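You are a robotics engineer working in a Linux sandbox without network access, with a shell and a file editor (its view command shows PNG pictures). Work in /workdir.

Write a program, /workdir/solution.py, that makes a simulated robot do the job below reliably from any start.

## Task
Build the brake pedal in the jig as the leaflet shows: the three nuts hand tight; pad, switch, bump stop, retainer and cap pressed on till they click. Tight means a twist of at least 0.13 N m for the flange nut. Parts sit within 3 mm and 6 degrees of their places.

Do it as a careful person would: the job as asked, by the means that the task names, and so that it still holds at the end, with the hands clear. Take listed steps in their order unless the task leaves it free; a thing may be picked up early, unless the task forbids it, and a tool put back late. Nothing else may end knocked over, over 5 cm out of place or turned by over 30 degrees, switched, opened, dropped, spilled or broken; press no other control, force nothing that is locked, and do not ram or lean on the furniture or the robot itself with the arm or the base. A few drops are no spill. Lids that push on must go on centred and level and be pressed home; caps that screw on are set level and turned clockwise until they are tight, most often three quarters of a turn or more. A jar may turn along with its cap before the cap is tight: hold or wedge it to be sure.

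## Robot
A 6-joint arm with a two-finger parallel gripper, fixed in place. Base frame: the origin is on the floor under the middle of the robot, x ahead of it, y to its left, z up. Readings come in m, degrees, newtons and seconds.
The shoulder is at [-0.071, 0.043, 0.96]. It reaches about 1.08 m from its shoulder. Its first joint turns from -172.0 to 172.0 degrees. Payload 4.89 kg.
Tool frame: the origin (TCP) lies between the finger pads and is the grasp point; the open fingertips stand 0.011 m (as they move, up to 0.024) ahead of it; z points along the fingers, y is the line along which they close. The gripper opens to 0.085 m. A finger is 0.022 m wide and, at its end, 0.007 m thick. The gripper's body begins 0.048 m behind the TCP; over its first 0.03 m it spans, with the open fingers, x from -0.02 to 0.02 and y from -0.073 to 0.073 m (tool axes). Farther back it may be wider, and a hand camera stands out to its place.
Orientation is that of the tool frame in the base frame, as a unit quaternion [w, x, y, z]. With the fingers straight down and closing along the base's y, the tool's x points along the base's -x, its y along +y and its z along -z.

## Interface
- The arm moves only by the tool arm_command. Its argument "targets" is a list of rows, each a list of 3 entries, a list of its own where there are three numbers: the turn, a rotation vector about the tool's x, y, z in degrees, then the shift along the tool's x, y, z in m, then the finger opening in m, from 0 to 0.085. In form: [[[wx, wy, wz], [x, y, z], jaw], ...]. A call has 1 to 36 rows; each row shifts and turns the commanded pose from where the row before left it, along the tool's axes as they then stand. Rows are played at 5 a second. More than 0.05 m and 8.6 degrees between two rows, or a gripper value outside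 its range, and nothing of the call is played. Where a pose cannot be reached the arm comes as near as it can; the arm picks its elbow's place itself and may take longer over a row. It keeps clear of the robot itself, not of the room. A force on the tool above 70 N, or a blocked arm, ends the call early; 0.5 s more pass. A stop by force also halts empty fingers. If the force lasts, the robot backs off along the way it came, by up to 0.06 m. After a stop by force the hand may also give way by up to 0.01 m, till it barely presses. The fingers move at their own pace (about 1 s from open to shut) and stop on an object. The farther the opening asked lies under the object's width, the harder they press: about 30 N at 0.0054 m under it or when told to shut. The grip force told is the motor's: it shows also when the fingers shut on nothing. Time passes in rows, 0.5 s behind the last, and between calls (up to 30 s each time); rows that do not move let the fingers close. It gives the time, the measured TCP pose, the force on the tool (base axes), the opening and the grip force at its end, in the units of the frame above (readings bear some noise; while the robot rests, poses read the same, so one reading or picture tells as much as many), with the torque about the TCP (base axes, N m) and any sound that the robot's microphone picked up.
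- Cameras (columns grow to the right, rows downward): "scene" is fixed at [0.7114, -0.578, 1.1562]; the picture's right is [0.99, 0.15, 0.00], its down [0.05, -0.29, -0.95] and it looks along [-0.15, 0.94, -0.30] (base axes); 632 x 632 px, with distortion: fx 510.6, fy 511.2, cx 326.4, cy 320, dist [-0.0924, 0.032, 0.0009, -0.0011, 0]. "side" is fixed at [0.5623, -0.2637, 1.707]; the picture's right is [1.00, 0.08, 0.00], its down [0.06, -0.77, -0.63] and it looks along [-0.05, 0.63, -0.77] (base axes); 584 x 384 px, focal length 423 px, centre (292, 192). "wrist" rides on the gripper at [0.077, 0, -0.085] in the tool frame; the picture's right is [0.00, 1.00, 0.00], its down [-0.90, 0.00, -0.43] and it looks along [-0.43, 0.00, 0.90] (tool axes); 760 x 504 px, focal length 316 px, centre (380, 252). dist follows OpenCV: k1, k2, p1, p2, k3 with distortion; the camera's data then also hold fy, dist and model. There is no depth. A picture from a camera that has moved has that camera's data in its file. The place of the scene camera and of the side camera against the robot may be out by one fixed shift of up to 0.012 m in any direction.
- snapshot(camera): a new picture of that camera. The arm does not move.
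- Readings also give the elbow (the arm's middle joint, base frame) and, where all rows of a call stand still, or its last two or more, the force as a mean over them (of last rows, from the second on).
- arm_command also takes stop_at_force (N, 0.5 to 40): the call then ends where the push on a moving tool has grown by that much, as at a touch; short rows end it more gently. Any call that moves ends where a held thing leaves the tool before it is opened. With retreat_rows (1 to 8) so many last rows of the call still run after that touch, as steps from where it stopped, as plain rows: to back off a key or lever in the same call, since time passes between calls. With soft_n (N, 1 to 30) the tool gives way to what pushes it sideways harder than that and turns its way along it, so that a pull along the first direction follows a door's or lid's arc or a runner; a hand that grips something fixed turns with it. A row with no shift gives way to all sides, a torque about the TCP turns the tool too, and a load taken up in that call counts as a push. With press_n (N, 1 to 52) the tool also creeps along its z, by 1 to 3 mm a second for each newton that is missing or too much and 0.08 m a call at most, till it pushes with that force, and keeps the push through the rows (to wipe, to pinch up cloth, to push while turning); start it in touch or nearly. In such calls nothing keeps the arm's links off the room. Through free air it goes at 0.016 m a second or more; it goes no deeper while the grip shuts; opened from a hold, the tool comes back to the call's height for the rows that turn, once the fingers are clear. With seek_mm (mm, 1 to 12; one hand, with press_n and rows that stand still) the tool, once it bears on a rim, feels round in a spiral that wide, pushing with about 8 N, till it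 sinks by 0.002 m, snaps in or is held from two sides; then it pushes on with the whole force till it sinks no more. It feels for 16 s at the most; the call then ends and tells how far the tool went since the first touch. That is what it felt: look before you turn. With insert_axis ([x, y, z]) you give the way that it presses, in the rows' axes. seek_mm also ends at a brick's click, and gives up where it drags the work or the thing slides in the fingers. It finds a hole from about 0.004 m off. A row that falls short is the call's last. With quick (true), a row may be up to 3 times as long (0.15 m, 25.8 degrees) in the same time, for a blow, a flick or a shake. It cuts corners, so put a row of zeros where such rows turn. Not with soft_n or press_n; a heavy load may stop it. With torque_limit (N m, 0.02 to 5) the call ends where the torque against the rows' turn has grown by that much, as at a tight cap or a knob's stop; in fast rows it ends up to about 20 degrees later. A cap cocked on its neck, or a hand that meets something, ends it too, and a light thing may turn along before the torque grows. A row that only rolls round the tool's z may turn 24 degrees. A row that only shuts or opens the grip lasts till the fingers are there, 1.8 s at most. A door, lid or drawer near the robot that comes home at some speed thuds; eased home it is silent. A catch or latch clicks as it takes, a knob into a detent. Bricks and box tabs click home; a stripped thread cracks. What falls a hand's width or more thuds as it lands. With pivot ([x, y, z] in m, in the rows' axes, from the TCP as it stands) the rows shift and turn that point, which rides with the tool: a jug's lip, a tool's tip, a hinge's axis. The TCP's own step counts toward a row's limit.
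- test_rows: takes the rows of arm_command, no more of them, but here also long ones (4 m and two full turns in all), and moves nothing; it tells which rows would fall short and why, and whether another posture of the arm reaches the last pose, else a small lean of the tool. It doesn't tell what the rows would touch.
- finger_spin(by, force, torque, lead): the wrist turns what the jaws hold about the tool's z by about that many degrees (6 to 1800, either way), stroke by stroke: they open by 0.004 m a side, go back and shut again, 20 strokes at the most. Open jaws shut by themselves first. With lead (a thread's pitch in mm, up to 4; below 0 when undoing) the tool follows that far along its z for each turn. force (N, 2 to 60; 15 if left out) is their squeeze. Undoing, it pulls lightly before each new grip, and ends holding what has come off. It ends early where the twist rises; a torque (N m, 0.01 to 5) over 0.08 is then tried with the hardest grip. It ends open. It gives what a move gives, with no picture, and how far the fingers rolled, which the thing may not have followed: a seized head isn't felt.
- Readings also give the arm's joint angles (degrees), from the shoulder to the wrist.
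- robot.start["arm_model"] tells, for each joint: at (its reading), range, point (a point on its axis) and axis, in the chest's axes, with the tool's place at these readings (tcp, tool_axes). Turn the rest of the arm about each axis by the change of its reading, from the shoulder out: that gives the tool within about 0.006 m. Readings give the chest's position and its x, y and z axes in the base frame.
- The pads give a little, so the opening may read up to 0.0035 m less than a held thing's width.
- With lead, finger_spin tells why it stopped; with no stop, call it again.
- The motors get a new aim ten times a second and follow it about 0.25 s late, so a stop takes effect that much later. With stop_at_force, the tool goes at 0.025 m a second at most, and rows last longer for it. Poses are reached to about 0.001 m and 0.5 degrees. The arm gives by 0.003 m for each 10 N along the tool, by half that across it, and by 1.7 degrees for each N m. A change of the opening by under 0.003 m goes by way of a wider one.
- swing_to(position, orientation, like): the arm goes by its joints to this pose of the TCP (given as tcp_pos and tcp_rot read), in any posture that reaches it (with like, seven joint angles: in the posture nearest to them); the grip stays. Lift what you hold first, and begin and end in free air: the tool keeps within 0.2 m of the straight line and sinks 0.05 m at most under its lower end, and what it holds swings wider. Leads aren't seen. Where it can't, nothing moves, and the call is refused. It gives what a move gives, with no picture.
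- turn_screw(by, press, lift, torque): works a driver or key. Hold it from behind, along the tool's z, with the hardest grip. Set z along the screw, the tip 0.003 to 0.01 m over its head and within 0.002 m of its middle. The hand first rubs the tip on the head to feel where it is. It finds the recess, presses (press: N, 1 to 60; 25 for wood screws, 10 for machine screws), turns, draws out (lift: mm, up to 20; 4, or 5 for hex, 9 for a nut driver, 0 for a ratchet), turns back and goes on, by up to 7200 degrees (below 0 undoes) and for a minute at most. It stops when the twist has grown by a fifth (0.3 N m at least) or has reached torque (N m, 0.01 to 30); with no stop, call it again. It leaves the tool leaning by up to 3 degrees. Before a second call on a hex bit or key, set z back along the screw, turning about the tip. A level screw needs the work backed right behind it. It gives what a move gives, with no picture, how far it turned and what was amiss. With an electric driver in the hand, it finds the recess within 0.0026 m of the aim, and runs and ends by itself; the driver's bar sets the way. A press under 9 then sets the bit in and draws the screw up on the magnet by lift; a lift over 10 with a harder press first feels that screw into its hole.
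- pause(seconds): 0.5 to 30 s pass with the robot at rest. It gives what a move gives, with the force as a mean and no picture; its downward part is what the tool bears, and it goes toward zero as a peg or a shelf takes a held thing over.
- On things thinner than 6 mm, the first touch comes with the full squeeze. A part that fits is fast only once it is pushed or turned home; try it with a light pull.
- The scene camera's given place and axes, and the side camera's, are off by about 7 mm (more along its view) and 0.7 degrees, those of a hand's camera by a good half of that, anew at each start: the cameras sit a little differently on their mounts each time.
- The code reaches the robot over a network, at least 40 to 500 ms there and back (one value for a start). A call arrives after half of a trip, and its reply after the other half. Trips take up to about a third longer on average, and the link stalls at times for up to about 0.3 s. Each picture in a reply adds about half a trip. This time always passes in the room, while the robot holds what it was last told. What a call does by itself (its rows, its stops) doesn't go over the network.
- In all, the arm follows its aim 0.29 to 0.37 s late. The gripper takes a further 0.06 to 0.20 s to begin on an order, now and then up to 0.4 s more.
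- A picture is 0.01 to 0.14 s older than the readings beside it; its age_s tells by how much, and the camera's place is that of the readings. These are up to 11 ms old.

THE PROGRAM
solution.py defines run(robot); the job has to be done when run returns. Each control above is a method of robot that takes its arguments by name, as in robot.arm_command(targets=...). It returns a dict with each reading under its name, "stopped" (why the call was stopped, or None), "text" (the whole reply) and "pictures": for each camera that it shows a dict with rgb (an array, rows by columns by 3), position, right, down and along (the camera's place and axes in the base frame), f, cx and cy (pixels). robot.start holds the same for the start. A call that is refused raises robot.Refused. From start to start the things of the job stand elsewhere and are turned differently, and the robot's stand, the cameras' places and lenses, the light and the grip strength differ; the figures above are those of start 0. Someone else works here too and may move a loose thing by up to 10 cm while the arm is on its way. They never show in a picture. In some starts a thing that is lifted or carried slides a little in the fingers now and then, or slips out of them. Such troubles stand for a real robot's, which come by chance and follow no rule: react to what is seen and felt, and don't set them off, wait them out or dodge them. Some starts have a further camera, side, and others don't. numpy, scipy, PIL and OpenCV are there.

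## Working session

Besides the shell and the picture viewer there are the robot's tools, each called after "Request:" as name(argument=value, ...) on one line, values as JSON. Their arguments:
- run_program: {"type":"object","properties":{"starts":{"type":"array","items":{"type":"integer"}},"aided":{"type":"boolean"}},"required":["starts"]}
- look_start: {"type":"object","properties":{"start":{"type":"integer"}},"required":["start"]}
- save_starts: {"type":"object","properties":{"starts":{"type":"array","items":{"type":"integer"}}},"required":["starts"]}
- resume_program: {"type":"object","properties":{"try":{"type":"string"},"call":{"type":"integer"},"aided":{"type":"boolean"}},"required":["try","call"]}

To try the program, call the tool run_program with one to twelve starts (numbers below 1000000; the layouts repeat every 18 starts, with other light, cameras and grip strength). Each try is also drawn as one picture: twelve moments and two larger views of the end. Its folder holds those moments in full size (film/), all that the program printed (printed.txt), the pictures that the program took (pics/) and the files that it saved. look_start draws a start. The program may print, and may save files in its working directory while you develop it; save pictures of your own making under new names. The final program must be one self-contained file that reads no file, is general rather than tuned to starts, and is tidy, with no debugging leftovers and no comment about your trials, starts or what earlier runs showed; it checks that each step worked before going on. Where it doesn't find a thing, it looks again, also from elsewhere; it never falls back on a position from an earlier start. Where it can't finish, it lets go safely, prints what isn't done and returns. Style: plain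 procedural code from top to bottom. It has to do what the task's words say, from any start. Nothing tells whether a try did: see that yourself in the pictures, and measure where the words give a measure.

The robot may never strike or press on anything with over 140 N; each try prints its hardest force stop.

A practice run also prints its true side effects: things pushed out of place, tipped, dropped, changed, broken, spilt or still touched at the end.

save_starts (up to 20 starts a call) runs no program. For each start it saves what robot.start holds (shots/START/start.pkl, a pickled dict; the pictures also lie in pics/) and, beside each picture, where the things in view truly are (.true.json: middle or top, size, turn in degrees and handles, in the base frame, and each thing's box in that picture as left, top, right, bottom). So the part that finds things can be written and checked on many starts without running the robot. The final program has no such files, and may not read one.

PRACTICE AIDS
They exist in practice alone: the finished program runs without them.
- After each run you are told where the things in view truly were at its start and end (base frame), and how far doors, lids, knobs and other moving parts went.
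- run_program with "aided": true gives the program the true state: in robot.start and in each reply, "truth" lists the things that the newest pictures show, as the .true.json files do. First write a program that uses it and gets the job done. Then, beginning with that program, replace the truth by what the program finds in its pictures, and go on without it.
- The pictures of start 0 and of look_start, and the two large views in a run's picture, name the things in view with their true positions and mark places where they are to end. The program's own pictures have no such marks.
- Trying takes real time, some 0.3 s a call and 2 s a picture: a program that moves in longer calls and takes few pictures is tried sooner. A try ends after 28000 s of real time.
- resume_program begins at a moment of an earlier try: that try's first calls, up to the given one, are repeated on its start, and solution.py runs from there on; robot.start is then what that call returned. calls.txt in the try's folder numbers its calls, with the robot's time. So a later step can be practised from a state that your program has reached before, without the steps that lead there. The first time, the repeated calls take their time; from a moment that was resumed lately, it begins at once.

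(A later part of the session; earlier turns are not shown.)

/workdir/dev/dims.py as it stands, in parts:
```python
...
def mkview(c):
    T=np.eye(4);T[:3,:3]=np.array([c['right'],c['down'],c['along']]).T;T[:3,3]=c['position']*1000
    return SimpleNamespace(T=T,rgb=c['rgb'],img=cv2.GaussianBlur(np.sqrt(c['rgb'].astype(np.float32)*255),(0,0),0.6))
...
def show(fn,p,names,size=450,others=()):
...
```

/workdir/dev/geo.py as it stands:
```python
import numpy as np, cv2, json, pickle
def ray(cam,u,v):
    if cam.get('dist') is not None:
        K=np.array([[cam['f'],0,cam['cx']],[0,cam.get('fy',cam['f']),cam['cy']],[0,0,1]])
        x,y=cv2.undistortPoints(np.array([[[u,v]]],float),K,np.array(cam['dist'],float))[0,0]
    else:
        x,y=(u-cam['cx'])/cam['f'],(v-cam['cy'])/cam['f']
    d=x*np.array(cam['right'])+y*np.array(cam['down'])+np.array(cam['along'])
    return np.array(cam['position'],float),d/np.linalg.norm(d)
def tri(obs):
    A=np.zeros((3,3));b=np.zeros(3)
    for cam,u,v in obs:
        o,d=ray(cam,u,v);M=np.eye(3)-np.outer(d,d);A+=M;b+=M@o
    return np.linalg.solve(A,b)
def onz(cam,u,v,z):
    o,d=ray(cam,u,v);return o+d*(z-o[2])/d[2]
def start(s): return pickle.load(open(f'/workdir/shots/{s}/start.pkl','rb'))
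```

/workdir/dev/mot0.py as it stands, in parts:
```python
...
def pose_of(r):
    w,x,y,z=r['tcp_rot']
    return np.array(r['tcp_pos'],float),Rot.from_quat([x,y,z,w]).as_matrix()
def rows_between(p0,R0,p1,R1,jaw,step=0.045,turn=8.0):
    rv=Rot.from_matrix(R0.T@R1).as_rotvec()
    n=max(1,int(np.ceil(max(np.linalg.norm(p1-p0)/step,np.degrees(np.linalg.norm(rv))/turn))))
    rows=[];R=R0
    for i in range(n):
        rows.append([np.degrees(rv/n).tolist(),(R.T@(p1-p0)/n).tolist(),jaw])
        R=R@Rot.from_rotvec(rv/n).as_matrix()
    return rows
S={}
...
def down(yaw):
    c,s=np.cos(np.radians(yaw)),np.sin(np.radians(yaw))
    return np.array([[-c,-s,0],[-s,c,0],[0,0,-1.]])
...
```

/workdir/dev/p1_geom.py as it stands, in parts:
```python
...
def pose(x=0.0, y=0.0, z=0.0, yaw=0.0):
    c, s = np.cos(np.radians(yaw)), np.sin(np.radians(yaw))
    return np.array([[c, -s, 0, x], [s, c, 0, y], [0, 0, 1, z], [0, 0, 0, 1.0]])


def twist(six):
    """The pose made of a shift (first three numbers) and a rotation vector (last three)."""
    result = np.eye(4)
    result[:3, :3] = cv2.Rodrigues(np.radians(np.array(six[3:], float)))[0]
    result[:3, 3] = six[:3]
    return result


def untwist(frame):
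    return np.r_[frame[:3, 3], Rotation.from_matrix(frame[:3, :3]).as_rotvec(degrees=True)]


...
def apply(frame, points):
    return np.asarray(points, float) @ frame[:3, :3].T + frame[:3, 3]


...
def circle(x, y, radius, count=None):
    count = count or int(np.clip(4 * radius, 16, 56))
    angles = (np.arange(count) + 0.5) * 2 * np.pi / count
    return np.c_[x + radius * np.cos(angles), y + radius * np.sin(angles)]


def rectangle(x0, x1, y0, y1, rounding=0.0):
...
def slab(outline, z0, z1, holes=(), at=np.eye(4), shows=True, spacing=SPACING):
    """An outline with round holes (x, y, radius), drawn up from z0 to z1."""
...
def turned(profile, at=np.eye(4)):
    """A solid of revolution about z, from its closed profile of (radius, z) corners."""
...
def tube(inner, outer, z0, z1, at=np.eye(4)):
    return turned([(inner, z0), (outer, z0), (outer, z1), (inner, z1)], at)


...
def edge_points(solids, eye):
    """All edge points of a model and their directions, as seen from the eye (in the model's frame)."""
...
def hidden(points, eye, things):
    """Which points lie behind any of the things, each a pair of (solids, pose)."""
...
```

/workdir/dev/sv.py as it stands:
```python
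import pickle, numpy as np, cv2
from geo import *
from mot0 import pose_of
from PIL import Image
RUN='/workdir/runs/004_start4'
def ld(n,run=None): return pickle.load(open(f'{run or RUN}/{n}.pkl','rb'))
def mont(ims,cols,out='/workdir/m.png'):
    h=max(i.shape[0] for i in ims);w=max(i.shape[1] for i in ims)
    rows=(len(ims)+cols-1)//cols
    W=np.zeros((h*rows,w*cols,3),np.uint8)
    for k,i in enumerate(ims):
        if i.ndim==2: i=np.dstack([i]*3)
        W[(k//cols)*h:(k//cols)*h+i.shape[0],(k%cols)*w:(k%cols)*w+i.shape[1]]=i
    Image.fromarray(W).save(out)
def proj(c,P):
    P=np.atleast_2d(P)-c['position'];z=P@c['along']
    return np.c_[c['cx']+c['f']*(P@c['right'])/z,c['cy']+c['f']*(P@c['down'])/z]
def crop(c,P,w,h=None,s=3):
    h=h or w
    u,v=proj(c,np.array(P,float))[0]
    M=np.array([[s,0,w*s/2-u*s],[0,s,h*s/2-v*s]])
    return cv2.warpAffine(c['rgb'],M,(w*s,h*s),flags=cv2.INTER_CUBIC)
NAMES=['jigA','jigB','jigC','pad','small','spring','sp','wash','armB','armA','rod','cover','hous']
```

View /workdir/m.png

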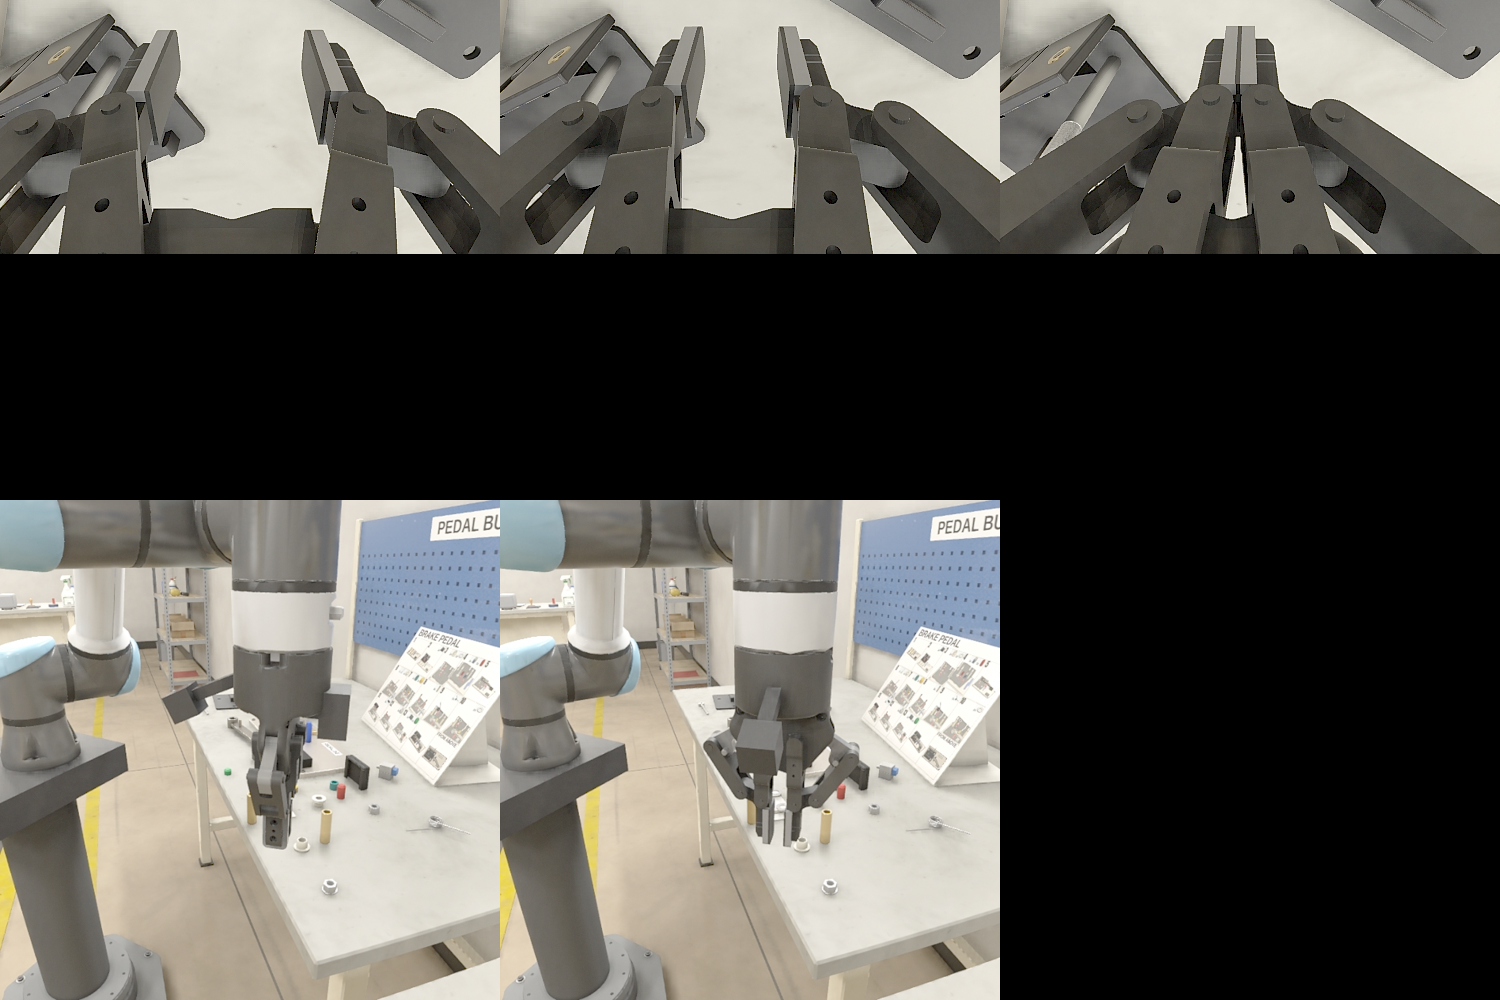

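```bash
cd /workdir/dev; cat mot0.py > ../solution.py; cat >> ../solution.py <<'EOF'
def run(robot):
    S['r']=robot.start
    out=[]
    pc,Rc=pose_of(robot.start)
    def cmd(p,R,jaw=0.0,extra=0,tag='',**kw):
        nonlocal pc,Rc
        rows=rows_between(pc,Rc,np.array(p,float),R,jaw)+[[[0,0,0],[0,0,0],jaw]]*extra
        r=robot.arm_command(targets=rows,**kw);S['r']=r
        pc,Rc=np.array(p,float),R
        out.append((tag,pc,Rc,r))
        return r
    P=np.array([0.4,0.4,0.95]);R=down(20)
    cmd(P,R)
    for i in range(25): cmd(P+[0.0002*i,0,0],R,tag='x')
    for i in range(25): cmd(P+[0.0048-0.0002*i,0,0],R,tag='xb')
    for i in range(20): cmd(P+[0,0,-0.0002*i],R,tag='z')
    for i in range(20): cmd(P+[0,0,-0.004*i],R,tag='Z')
    for i in range(20): cmd(P,down(20+0.1*i),tag='yaw')
    for i in range(10): cmd(P+[0,0,-0.02*(i%2)],R,tag='updown')
    for i in range(10): cmd(P+[0,0,-0.02*(i%2)],R,tag='updownF',stop_at_force=10)
    for i in range(6): cmd(P+[0,0,-0.02*(i%2)],R,tag='soft',soft_n=3)
    pickle.dump(out,open('out.pkl','wb'))
EOF
```

```text
(no output)
```

Request:
run_program(starts=[2], aided=true)

```text
start 2: the program ran to its end; ended at 161 s after 137 calls; force stops 0; side effects: none; picture: runs/006_start2/film.png
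truly, at the start (base frame, m): 
truly, at the end (base frame, m):
```

```bash
cd /workdir/dev; python3 -c "
from sv import *
from scipy.spatial.transform import Rotation as Rot
o=pickle.load(open('/workdir/runs/006_start2/out.pkl','rb'))
last=None
for tag,p,R,r in o:
    if tag!=last: print('\n',tag,end=': ');last=tag
    q,Q=pose_of(r)
    if tag in('x','xb','z'): print('%.1f,%.1f,%.1f'%tuple((q-[0.4,0.4,0.95])*1000),end=' | ')
    elif tag=='yaw': print('%.2f'%(np.degrees(np.arctan2(-Q[1,0],-Q[0,0]))-20),end=' ')
    else: print('%.1f,%.1f,%.1f'%tuple((q-p)*1000),end=' | ')
print(o[3][3]['joint angles'],o[0][3]['joint angles'])
print([r['joint angles'][:2] for t,p,R,r in o[1:26:2]])
"
```

```text
 : 0.8,1.4,2.8 | 
 x: 0.9,1.3,2.7 | 1.4,0.2,1.7 | 1.4,0.2,1.8 | 1.5,0.4,0.7 | 1.7,-0.5,0.6 | 1.4,0.3,0.8 | 1.4,0.3,0.8 | 2.4,0.9,0.6 | 2.4,0.9,0.8 | 2.9,-0.1,0.7 | 2.9,-0.1,0.6 | 2.9,-0.1,0.6 | 2.9,-0.1,0.6 | 3.7,0.4,-0.2 | 4.0,-0.7,-0.2 | 2.5,0.0,-0.1 | 2.5,-0.1,-0.1 | 2.6,-0.1,-0.1 | 3.6,0.6,-0.1 | 4.2,-0.6,0.1 | 5.0,0.0,-0.1 | 5.6,-0.9,1.0 | 5.3,-0.9,0.1 | 5.4,-1.0,1.1 | 5.4,-0.7,-0.1 | 
 xb: 5.4,-0.8,0.0 | 5.4,-0.8,0.0 | 5.4,-0.8,0.0 | 4.6,-1.2,1.2 | 4.6,-1.3,-0.2 | 4.5,-1.3,-0.1 | 3.1,-0.8,-1.1 | 3.0,-0.7,0.0 | 3.0,-0.7,-0.1 | 3.0,-0.7,0.0 | 3.0,-0.7,0.0 | 3.0,-0.7,0.0 | 2.5,0.2,-0.1 | 2.5,0.2,0.0 | 2.5,0.2,0.0 | 2.5,0.1,0.0 | 1.2,0.7,0.2 | 1.2,0.7,0.2 | 1.6,-0.1,-0.1 | 1.6,-0.2,-0.1 | 0.4,0.2,0.1 | 1.0,-0.9,-0.2 | 0.3,0.3,1.1 | 0.3,0.2,1.0 | 0.3,0.5,0.1 | 
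 z: 0.3,0.4,0.2 | 0.3,0.4,0.1 | 0.3,0.4,0.1 | 1.3,0.8,-0.9 | 1.3,0.8,-0.8 | 0.3,0.1,-0.9 | 0.4,0.2,-1.0 | 0.4,0.2,-0.9 | 0.0,1.3,-1.1 | -0.1,1.3,-1.0 | -0.1,1.2,-2.0 | -0.2,1.2,-1.9 | -0.1,1.2,-1.9 | 0.4,0.3,-2.1 | 0.4,0.3,-2.2 | 0.4,0.3,-2.1 | 0.4,0.3,-2.1 | -0.5,-0.2,-2.9 | 0.5,0.4,-3.0 | 0.5,0.4,-3.0 | 
 Z: -0.6,-0.1,1.1 | 0.4,0.5,1.1 | -0.2,-1.2,1.1 | -0.6,-0.2,0.9 | 0.0,1.3,1.0 | 0.1,1.2,1.0 | 0.5,0.3,0.7 | 0.6,0.1,0.6 | 0.9,-1.0,0.3 | -0.6,-0.2,-0.9 | 0.7,0.0,0.9 | 0.4,0.2,1.3 | 0.2,0.0,0.1 | 0.5,0.2,1.2 | 0.8,-1.0,-0.2 | 1.0,-1.1,0.6 | -0.3,-0.2,-0.4 | -0.5,-0.5,0.4 | -0.3,-0.3,0.3 | -0.3,-0.3,0.3 | 
 yaw: -0.30 0.17 0.17 0.17 0.17 0.17 0.73 0.73 0.73 0.73 0.73 1.20 1.20 1.20 1.20 1.20 1.68 1.68 1.68 1.68 
 updown: -0.8,-0.1,0.6 | -0.2,-0.8,0.3 | 0.6,-0.7,0.5 | 1.2,-1.5,1.2 | 1.2,-0.2,-0.3 | 0.4,-0.7,1.0 | 0.3,-1.0,-0.9 | -0.9,0.6,0.6 | 0.1,0.2,-1.0 | -0.1,-0.8,-0.3 | 
 updownF: -0.3,-1.0,-0.2 | 0.1,0.5,-0.8 | 0.5,1.9,-0.4 | 0.8,1.2,-0.6 | -0.2,0.6,0.0 | -0.7,0.5,0.3 | -1.9,-0.4,-0.4 | -0.3,-0.6,0.0 | 0.2,-0.3,-0.6 | -0.4,-0.7,-2.9 | 
 soft: -0.8,-0.7,-3.3 | -0.9,-0.6,-3.1 | -0.7,-0.8,-2.9 | -0.6,-0.7,-3.0 | -0.8,-0.5,-3.3 | -0.4,-0.4,-2.6 | [34.7, 8.6, 0.0, 109.9, 118.6, 89.9, 15.0] [34.9, 8.6, 0.0, 109.6, 118.2, 90.0, 15.2]
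[[34.8, 8.6], [34.7, 8.6], [34.6, 8.6], [34.7, 8.7], [34.7, 8.8], [34.6, 8.7], [34.6, 8.7], [34.5, 8.8], [34.6, 8.8], [34.6, 8.9], [34.5, 9.0], [34.4, 8.9], [34.4, 8.9]]
```

```bash
cd /workdir/dev
cat > p2_models.py <<'EOF'

# ---------------------------------------------------------------- the jig and the parts
# Each model stands on z = 0 and is turned as in the finished pedal, whose x runs along the arm.

PIVOT, LEFT_STUD, RIGHT_STUD = (0, 0), (-40, 39), (88, 39)
PEG, BLADE, ARM_PIN = (37, -23.1), (83.1, -37), (50, 0)
JIG_PINS = [(-37, -35), (27, 41.1)]
RAIL_TOP = 22

JIG = ([box(-68.4, 298.7, -69.1, 83.5, 0, 12, spacing=4), box(213.7, 279, -58, -31.2, 12, 31.8, spacing=2.5)]
       + [box(x - 13.3, x + 13.3, -46.5, 60.4, 12, 21.6, spacing=3) for x in (-36.9, 27.2, 87.2)]
       + [pin(4, RAIL_TOP, 33, 2.6, 4, pose(*at)) for at in JIG_PINS]
       + [pin(7.9, 12, 61.8, 5, 6.5, pose(137, y)) for y in (-21.9, 20.2)]
       + [tube(2.5, 5, 11.5, 12.2, pose(x, y)) for x in (-60, 291) for y in (-59, 74)])

HOUSING = ([slab(rectangle(-55, 105, -52.8, 61.3, 8), 0, 5, [(*at, 4.35) for at in JIG_PINS], spacing=2.5),
            slab([(-54.6, 0), (104.8, 0), (104.8, 59.6), (55.4, 59.6), (55.4, 29), (44.3, 29), (44.3, 59.6),
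                  (-54.6, 59.6)], -68, -61.3, at=UPRIGHT, spacing=2.5),
            turned([(0, 5), (5.9, 5), (5.9, 59.7), (4.8, 61), (4.8, 90.1), (4.05, 90.9), (0, 90.9)]),
            pin(3.8, 5, 21, 2, 2.5, pose(*PEG)),
            slab([(-3, 5), (3, 5), (3, 14.5), (1.3, 19), (-1.3, 19), (-3, 14.5)], -6, 6, at=pose(*BLADE) @ UPRIGHT)]
           + [turned([(0, 5), (4.8, 5), (4.8, 60.7), (4.8, 81.3), (4.05, 82), (0, 82)], pose(*at))
              for at in (LEFT_STUD, RIGHT_STUD)]
           + [tube(3.2, 6.6, 61, 68.3, pose(x, 0, 33.2) @ ALONG_Y) for x in (-37.3, 87)]
           + [slab([(37.5, 5), (61.3, 5), (61.3, 39.8)], -1.4, 1.4, at=pose(x, 0, 0, 90) @ UPRIGHT, spacing=3)
              for x in (-15.6, 70.7)])

ARM_OUTLINE = [(12, -10), (60, -11.7), (120, -10.3), (150, -11.4), (180, -18.7), (210, -29.1), (256, -38.7),
               (256, -24.4), (210, -10.7), (180, 1), (150, 9.4), (120, 11.6), (60, 11.8), (12, 10.3)]
ARM = [tube(9.35, 14.9, 0, 25), slab(ARM_OUTLINE, 8.2, 16.7, spacing=3), pin(4, 16.7, 36.2, 2.4, 2.6, pose(*ARM_PIN)),
       slab([(-44, 0), (-40, 0), (-40, 42), (-41.3, 46), (-42.7, 46), (-44, 42)], 216.3, 277.2,
            at=pose(yaw=90) @ UPRIGHT, spacing=2.5),
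       box(233, 256, -40, -34, 8.2, 15)]

ROD = [tube(4.45, 9.8, 0, 9.4), pin(3.95, 9, 100, 3.4, 0.6, pose(z=4.7) @ ALONG_Y),
       slab(circle(0, 0, 5.7, 6), 24.3, 30.3, at=pose(z=4.7) @ ALONG_Y)]

SPRING = [tube(9.4, 11.5, 0, 14), pin(1.05, 0, 58, 1, 0.2, pose(0, 10.45, 1.05) @ ALONG_X),
          pin(1.05, 0, 60, 1, 0.2, pose(yaw=45) @ pose(10.45, 0, 12.95) @ ALONG_Y)]

COVER = [slab(rectangle(-54.9, 104.9, -19, 59, 8), 0, 5.3, [(*at, 5.5) for at in (PIVOT, LEFT_STUD, RIGHT_STUD)],
              spacing=2.5),
         box(1.4, 46.6, 33.8, 44.7, 5.3, 21)]

PAD = [slab([(-33.8, -7), (33.8, -7), (33.8, 8.5), (24.5, 8.5), (24.5, 0), (-24.5, 0), (-24.5, 8.5), (-33.8, 8.5)],
            0, 45.5),
       box(-33.8, 33.8, -7, 8.5, 45.5, 49.2)]

SWITCH = [box(-10, 10, -13, 13, 0, 29.6), box(-6.4, 6.4, -23, -13, 11, 24.3),
          pin(3.4, 13, 22.9, 2.8, 0.7, pose(z=18.8) @ ALONG_Y)]

BUSH = [turned([(6.2, 0), (13, 0), (13, 4), (9, 4), (9, 13.5), (7.8, 16), (6.2, 16)])]
WASHER = [tube(6.5, 12.9, 0, 2)]
SPACER = [tube(5.4, 8.4, 0, 55)]
SLEEVE = [tube(6.3, 8.95, 0, 14.7)]
BUMP_STOP = [pin(7.95, 0, 27.8, 5.1, 3.2)]
RETAINER = [pin(8.95, 0, 12.6, 7.6, 1.4)]
CAP = [pin(8, 0, 12.5, 5.1, 3.2)]
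NUT = [tube(5.2, 10.9, 0, 1.8), slab(circle(0, 0, 9.6, 6), 1.8, 11.8, [(0, 0, 5.3)])]

RACK = [box(-50, 50, -22, 22, 0, 4, spacing=2.5)] + [box(x - 4, x + 4, -22, 22, 4, 12) for x in (-30, 30)]


# ---------------------------------------------------------------- the hand

CAMERA = pose(77, 0, -85) @ twist([0, 0, 0, 0, -25.48, 0]) @ pose(yaw=90)    # in the tool's frame
DOWN = twist([0, 0, 0, 0, 180, 0])                                           # fingers down, closing along y


def tip_reach(jaw):
    """How far the fingertips stand ahead of the TCP: they swing on links."""
    return np.sqrt(57.5 ** 2 - (jaw / 2 - 5.7) ** 2) - 33.3


def hand_blocks(jaw):
    """The hand as blocks (x0, x1, y0, y1, z0, z1) in the tool's frame; the first two are the finger pads."""
    half, tip = jaw / 2, tip_reach(jaw)
    knuckle = half + 25.5
    finger = [(-11, 11, half, half + 7, tip - 37.5, tip),
              (-7.5, 7.5, half + 7, half + 13.5, tip - 38, tip - 3),
              (-13.5, 13.5, half + 1, half + 15, tip - 50, tip - 37.5),
              (-13.5, 13.5, half + 15, knuckle + 6, tip - 58, tip - 43),
              (-19.5, 19.5, min(half, 6), half + 15, -75, tip - 56),
              (-13.5, 13.5, half + 15, knuckle + 16, tip - 70, tip - 56),
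              (-13.5, 13.5, half + 15, max(knuckle + 16, 66), -90, tip - 70)]
    fingers = [(x0, x1, *sorted((side * y0, side * y1)), z0, z1) for x0, x1, y0, y1, z0, z1 in finger for side in (1, -1)]
    body = [(-20, 20, -20, 20, -80, -48), (-38, 38, -42, 42, -150, -70), (-45, 45, -45, 45, -300, -150),
            (40, 102, -16, 16, -125, -74), (-62, -38, -20, 20, -120, -72)]
    return np.array(fingers + body, float)

EOF
cat > p3_vision.py <<'EOF'

# ---------------------------------------------------------------- pictures

def picture_pose(picture):
    frame = np.eye(4)
    frame[:3, :3] = Rotation.from_matrix(np.c_[picture["right"], picture["down"], picture["along"]]).as_matrix()
    frame[:3, 3] = np.array(picture["position"]) * 1000
    return frame


def make_view(picture, tool, mount, jaw):
    """A picture of the hand camera, with what is needed to lay models over it."""
    image = cv2.GaussianBlur(np.sqrt(picture["rgb"].astype(np.float32) * 255), (0, 0), 0.6)
    dx, dy = (cv2.Sobel(image, cv2.CV_32F, *order) / 8 for order in ((1, 0), (0, 1)))
    strength = np.sqrt((dx * dx + dy * dy).mean(2))
    grain = max(1.0, 1.5 * float(np.percentile(strength, 35)))
    # Edge directions as doubled angles, so that clutter cancels out; all clear edges count alike.
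    field = np.dstack([(dx * dx - dy * dy).mean(2), (2 * dx * dy).mean(2)])
    field /= (strength ** 2 + (3 * grain) ** 2)[..., None]
    return SimpleNamespace(rgb=picture["rgb"], image=image, strength=strength, grain=grain, field=field, tool=tool,
                           camera=tool @ mount, jaw=jaw, f=picture["f"], centre=np.array([picture["cx"], picture["cy"]]))


def project(view, points):
    local = apply(inv(view.camera), points)
    return local[..., :2] / np.maximum(local[..., 2:], 1) * view.f + view.centre


def ground(view, pixels, z):
    """Where the rays through these pixels meet the level z."""
    pixels = np.asarray(pixels, float)
    rays = np.concatenate([(pixels - view.centre) / view.f, np.ones_like(pixels[..., :1])], -1) @ view.camera[:3, :3].T
    return view.camera[:3, 3] + rays * (z - view.camera[2, 3]) / np.minimum(rays[..., 2:], -1e-3)


def in_sight(view, points):
    """Which points lie inside the picture and are not behind the hand."""
    pixels = project(view, points)
    inside = ((pixels > 3) & (pixels < np.array(view.rgb.shape[1::-1]) - 4)).all(-1)
    start, eye = apply(inv(view.tool), points), (inv(view.tool) @ view.camera)[:3, 3]
    for k, block in enumerate(hand_blocks(view.jaw)[:-2]):
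        margin = 0.5 if k < 2 else 2.0
        a, b = (block[0::2] - margin - start) / (eye - start), (block[1::2] + margin - start) / (eye - start)
        inside &= np.maximum(np.minimum(a, b).max(-1), 0) >= np.minimum(np.maximum(a, b).min(-1), 1)
    return inside


def sample(image, pixels):
    pixels = np.asarray(pixels, np.float32)
    return cv2.remap(image, pixels[..., 0], pixels[..., 1], cv2.INTER_LINEAR)


def seen_edges(view, solids, frame, others=()):
    """The model's edge points that this view shows: in space, in the picture, and their normals there."""
    eye = view.camera[:3, 3]
    points, directions = edge_points(solids, apply(inv(frame), eye))
    points, directions = apply(frame, points), directions @ frame[:3, :3].T
    rays = (points - eye) / np.linalg.norm(points - eye, axis=1, keepdims=True)
    keep = (np.abs((rays * directions).sum(1)) < 0.97) & in_sight(view, points)
    keep[keep] = ~hidden(points[keep], eye, [(solids, frame), *others])
    points, directions = points[keep], directions[keep]
    pixels = project(view, points)
    normals = (project(view, points + 0.1 * directions) - pixels)[:, ::-1] * [1, -1]
    return points, pixels, normals / np.linalg.norm(normals, axis=1, keepdims=True)


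def edges_across(view, pixels, normals, width):
    """The picture's edges along each normal: how far off they are, and a weight for each."""
    steps = np.arange(-width - 1, width + 1.01, 0.5)
    line = pixels[:, None] + normals[:, None] * steps[:, None]
    beside = (normals[:, ::-1] * [1, -1])[:, None]
    profile = sum(sample(view.image, line + k * beside) for k in (-1, 0, 1)) / 3
    slope = np.sqrt(((profile[:, 2:] - profile[:, :-2]) ** 2).mean(2))
    slope = ndimage.convolve1d(slope, [0.25, 0.5, 0.25], axis=1)
    left, middle, right = slope[:, :-2], slope[:, 1:-1], slope[:, 2:]
    offsets = steps[2:-2] + np.clip(0.25 * (left - right) / np.minimum(left - 2 * middle + right, -1e-6), -0.5, 0.5)
    weights = np.clip((middle - 1.5 * view.grain) / (7 * view.grain), 0, 1) * (1 + middle / 60)
    return offsets, np.where((middle >= left) & (middle > right), weights, 0)


def edge_motion(view, points, normals, about):
    """How far each edge point moves along its normal in the picture for each of the six moves of a frame."""
    local = apply(inv(view.camera), points)
    pull = np.c_[normals, -(normals * local[:, :2]).sum(1) / local[:, 2]] * view.f / local[:, 2:]
    pull = pull @ view.camera[:3, :3].T @ about[:3, :3]
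    return np.hstack([pull, np.radians(np.cross(apply(inv(about), points), pull))])


def best_step(motion, offsets, weights, stiffness, drawn_to, blur):
    """The change of the unknowns that brings the model's edges onto those of the picture."""
    step = np.zeros(motion.shape[1])
    for _ in range(6):
        match = weights * np.exp(-0.5 * ((offsets - (motion @ step)[:, None]) / blur) ** 2)
        match /= match.sum(1, keepdims=True) + 0.3
        normal = motion.T @ (motion * match.sum(1)[:, None]) + np.diag(stiffness)
        step = np.linalg.solve(normal, motion.T @ (match * offsets).sum(1) + stiffness * drawn_to)
    return step


def agreement(views, solids, frame, others=()):
    """How well the model's edges lie on edges of the pictures (0 to 1), and how many of them show."""
    scores = [np.zeros(0)]
    for view in views:
        _, pixels, normals = seen_edges(view, solids, frame, others)
        if len(pixels):
            offsets, weights = edges_across(view, pixels, normals, 2)
            field = sample(view.field, pixels[None])[0]
            aligned = field[:, 0] * (normals[:, 0] ** 2 - normals[:, 1] ** 2) + 2 * field[:, 1] * normals.prod(1)
            aligned = np.clip(aligned / (np.linalg.norm(field, axis=1) + 1e-3), 0, 1)
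            scores.append((np.minimum(2 * weights, 1) * np.exp(-0.5 * (offsets / 0.9) ** 2)).max(1) * aligned)
    scores = np.concatenate(scores)
    return float(scores.sum() / max(len(scores), 25)), len(scores)


def fit(views, solids, frame, spread, others=(), about=None, blurs=(2.5, 1.5, 1.0, 0.7)):
    """Moves a model onto the pictures' edges. spread tells how far it may be off in each move of `about`."""
    about = pose(*frame[:3, 3]) if about is None else about
    stiffness = 4 / np.maximum(np.array(spread, float), 1e-3) ** 2
    moved = np.zeros(6)
    result = frame
    for blur in blurs:
        rows = []
        for view in views:
            points, pixels, normals = seen_edges(view, solids, result, others)
            if len(points):
                rows.append((edge_motion(view, points, normals, about @ twist(moved)),
                             *edges_across(view, pixels, normals, round(2 + 2.5 * blur))))
        if not rows:
            break
        step = best_step(*map(np.vstack, zip(*rows)), stiffness, -moved, blur)
        moved = untwist(twist(moved) @ twist(step))
        result = about @ twist(moved) @ inv(about) @ frame
    return result


def scan(view, solids, frame, radius, yaws=(0,), others=()):
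    """Slides the model level within the radius, at each of these turns about its origin: the best pose and score."""
    pixel = np.linalg.norm(frame[:3, 3] - view.camera[:3, 3]) / view.f
    step = max(1.5 * pixel, radius / 20)
    field = cv2.GaussianBlur(view.field, (0, 0), 0.6 * step / pixel)
    shifts = np.mgrid[-20:21, -20:21].reshape(2, -1).T * step
    shifts = shifts[np.hypot(*shifts.T) <= radius]
    best, best_score = frame, -1.0
    for yaw in yaws:
        trial = pose(*frame[:3, 3], yaw) @ pose(*-frame[:3, 3]) @ frame
        points, pixels, normals = seen_edges(view, solids, trial, others)
        if len(points) < 10:
            continue
        thinned = slice(None, None, len(points) // 200 + 1)
        points, normals = points[thinned], normals[thinned]
        local = apply(inv(view.camera), points).astype(np.float32)
        local = local + (shifts @ view.camera[:2, :3]).astype(np.float32)[:, None]
        found = sample(field, local[..., :2] / local[..., 2:] * view.f + view.centre)
        wanted = np.c_[normals[:, 0] ** 2 - normals[:, 1] ** 2, 2 * normals.prod(1)].astype(np.float32)
        scores = found.reshape(len(shifts), -1) @ wanted.ravel() / (len(points) + 10)
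        if scores.max() > best_score:
            best, best_score = pose(*shifts[scores.argmax()]) @ trial, float(scores.max())
    return best, best_score

EOF
cat > lib.py <<'EOF'
import glob,pickle,sys,time,json
from PIL import Image
for f in sorted(glob.glob('/workdir/dev/p[0-9]_*.py')): exec(compile(open(f).read(),f,'exec'))
def mont(ims,cols,out='/workdir/m.png'):
    h=max(i.shape[0] for i in ims);w=max(i.shape[1] for i in ims)
    W=np.zeros((h*((len(ims)+cols-1)//cols),w*cols,3),np.uint8)
    for k,i in enumerate(ims):
        if i.ndim==2: i=np.dstack([i]*3)
        W[(k//cols)*h:(k//cols)*h+i.shape[0],(k%cols)*w:(k%cols)*w+i.shape[1]]=i
    Image.fromarray(W).save(out)
def rpose(r):
    w,x,y,z=r['tcp_rot'];T=np.eye(4);T[:3,:3]=Rotation.from_quat([x,y,z,w]).as_matrix();T[:3,3]=np.array(r['tcp_pos'])*1000;return T
def overlay(v,things,size=400,others=(),pad=16,label=None,full=False):
    U=[seen_edges(v,s,T,others)[1] for s,T in things];u=np.vstack(U+[np.zeros((0,2))])
    if full or len(u)<3: c=np.array([380,252.]);s=size/760;sz=(size,int(size*504/760))
    else: c=(u.min(0)+u.max(0))/2;s=size/((u.max(0)-u.min(0)).max()+pad);sz=(size,size)
    o=np.array(sz)/2
    im=cv2.warpAffine(np.clip(v.image*0.5+v.rgb*0.5,0,255).astype(np.uint8),np.array([[s,0,o[0]-c[0]*s],[0,s,o[1]-c[1]*s]]),sz,flags=cv2.INTER_CUBIC)
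    for q in (u-c)*s+o: cv2.circle(im,tuple(np.round(q*8).astype(int)),5,(255,0,255),-1,cv2.LINE_AA,3)
    if label: cv2.putText(im,label,(3,14),0,0.45,(255,0,0),1,cv2.LINE_AA)
    return im
EOF
python3 -c "
from lib import *
M=CAMERA@twist([3.4,3.69,0.56,-0.536,0.223,0.063])
L=[]
for j in (85,30,15,0):
    r,p=pickle.load(open(f'/workdir/runs/005_start4/jaw{j}.pkl','rb'))
    v=make_view(p,rpose(r),M,r['grip_width']*1000);print(v.grain)
    uv=np.dstack(np.meshgrid(np.arange(760),np.arange(504)));ok=in_sight(v,ground(v,uv,740).reshape(-1,3)).reshape(504,760)
    im=v.image.astype(np.uint8);e=cv2.morphologyEx(ok.astype(np.uint8),cv2.MORPH_GRADIENT,np.ones((2,2)))>0;im[e]=(255,0,255);L.append(im[230:])
mont(L,2)
"
```

```text
1.0
1.0
1.0
1.0
```

View /workdir/m.png

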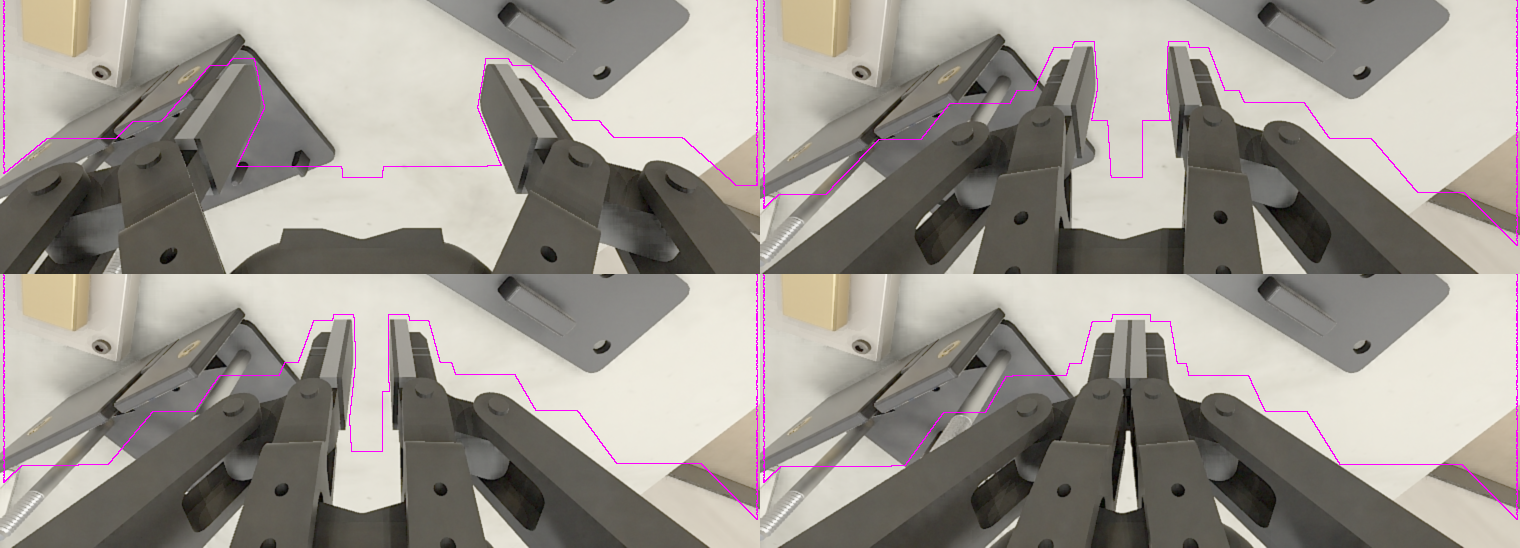

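```bash
cd /workdir; ls; ls dev; wc -l dev/p*.py
```

```text
dev
m.png
m2.png
pics
runs
shots
solution.py
start0
ba.py
d1.py
d2.py
d3.py
d4.py
dims.py
geo.py
lib.py
meas.py
mot0.py
p0_head.py
p1_geom.py
p2_models.py
p3_vision.py
sv.py
   12 dev/p0_head.py
  179 dev/p1_geom.py
   90 dev/p2_models.py
  159 dev/p3_vision.py
  440 total
```

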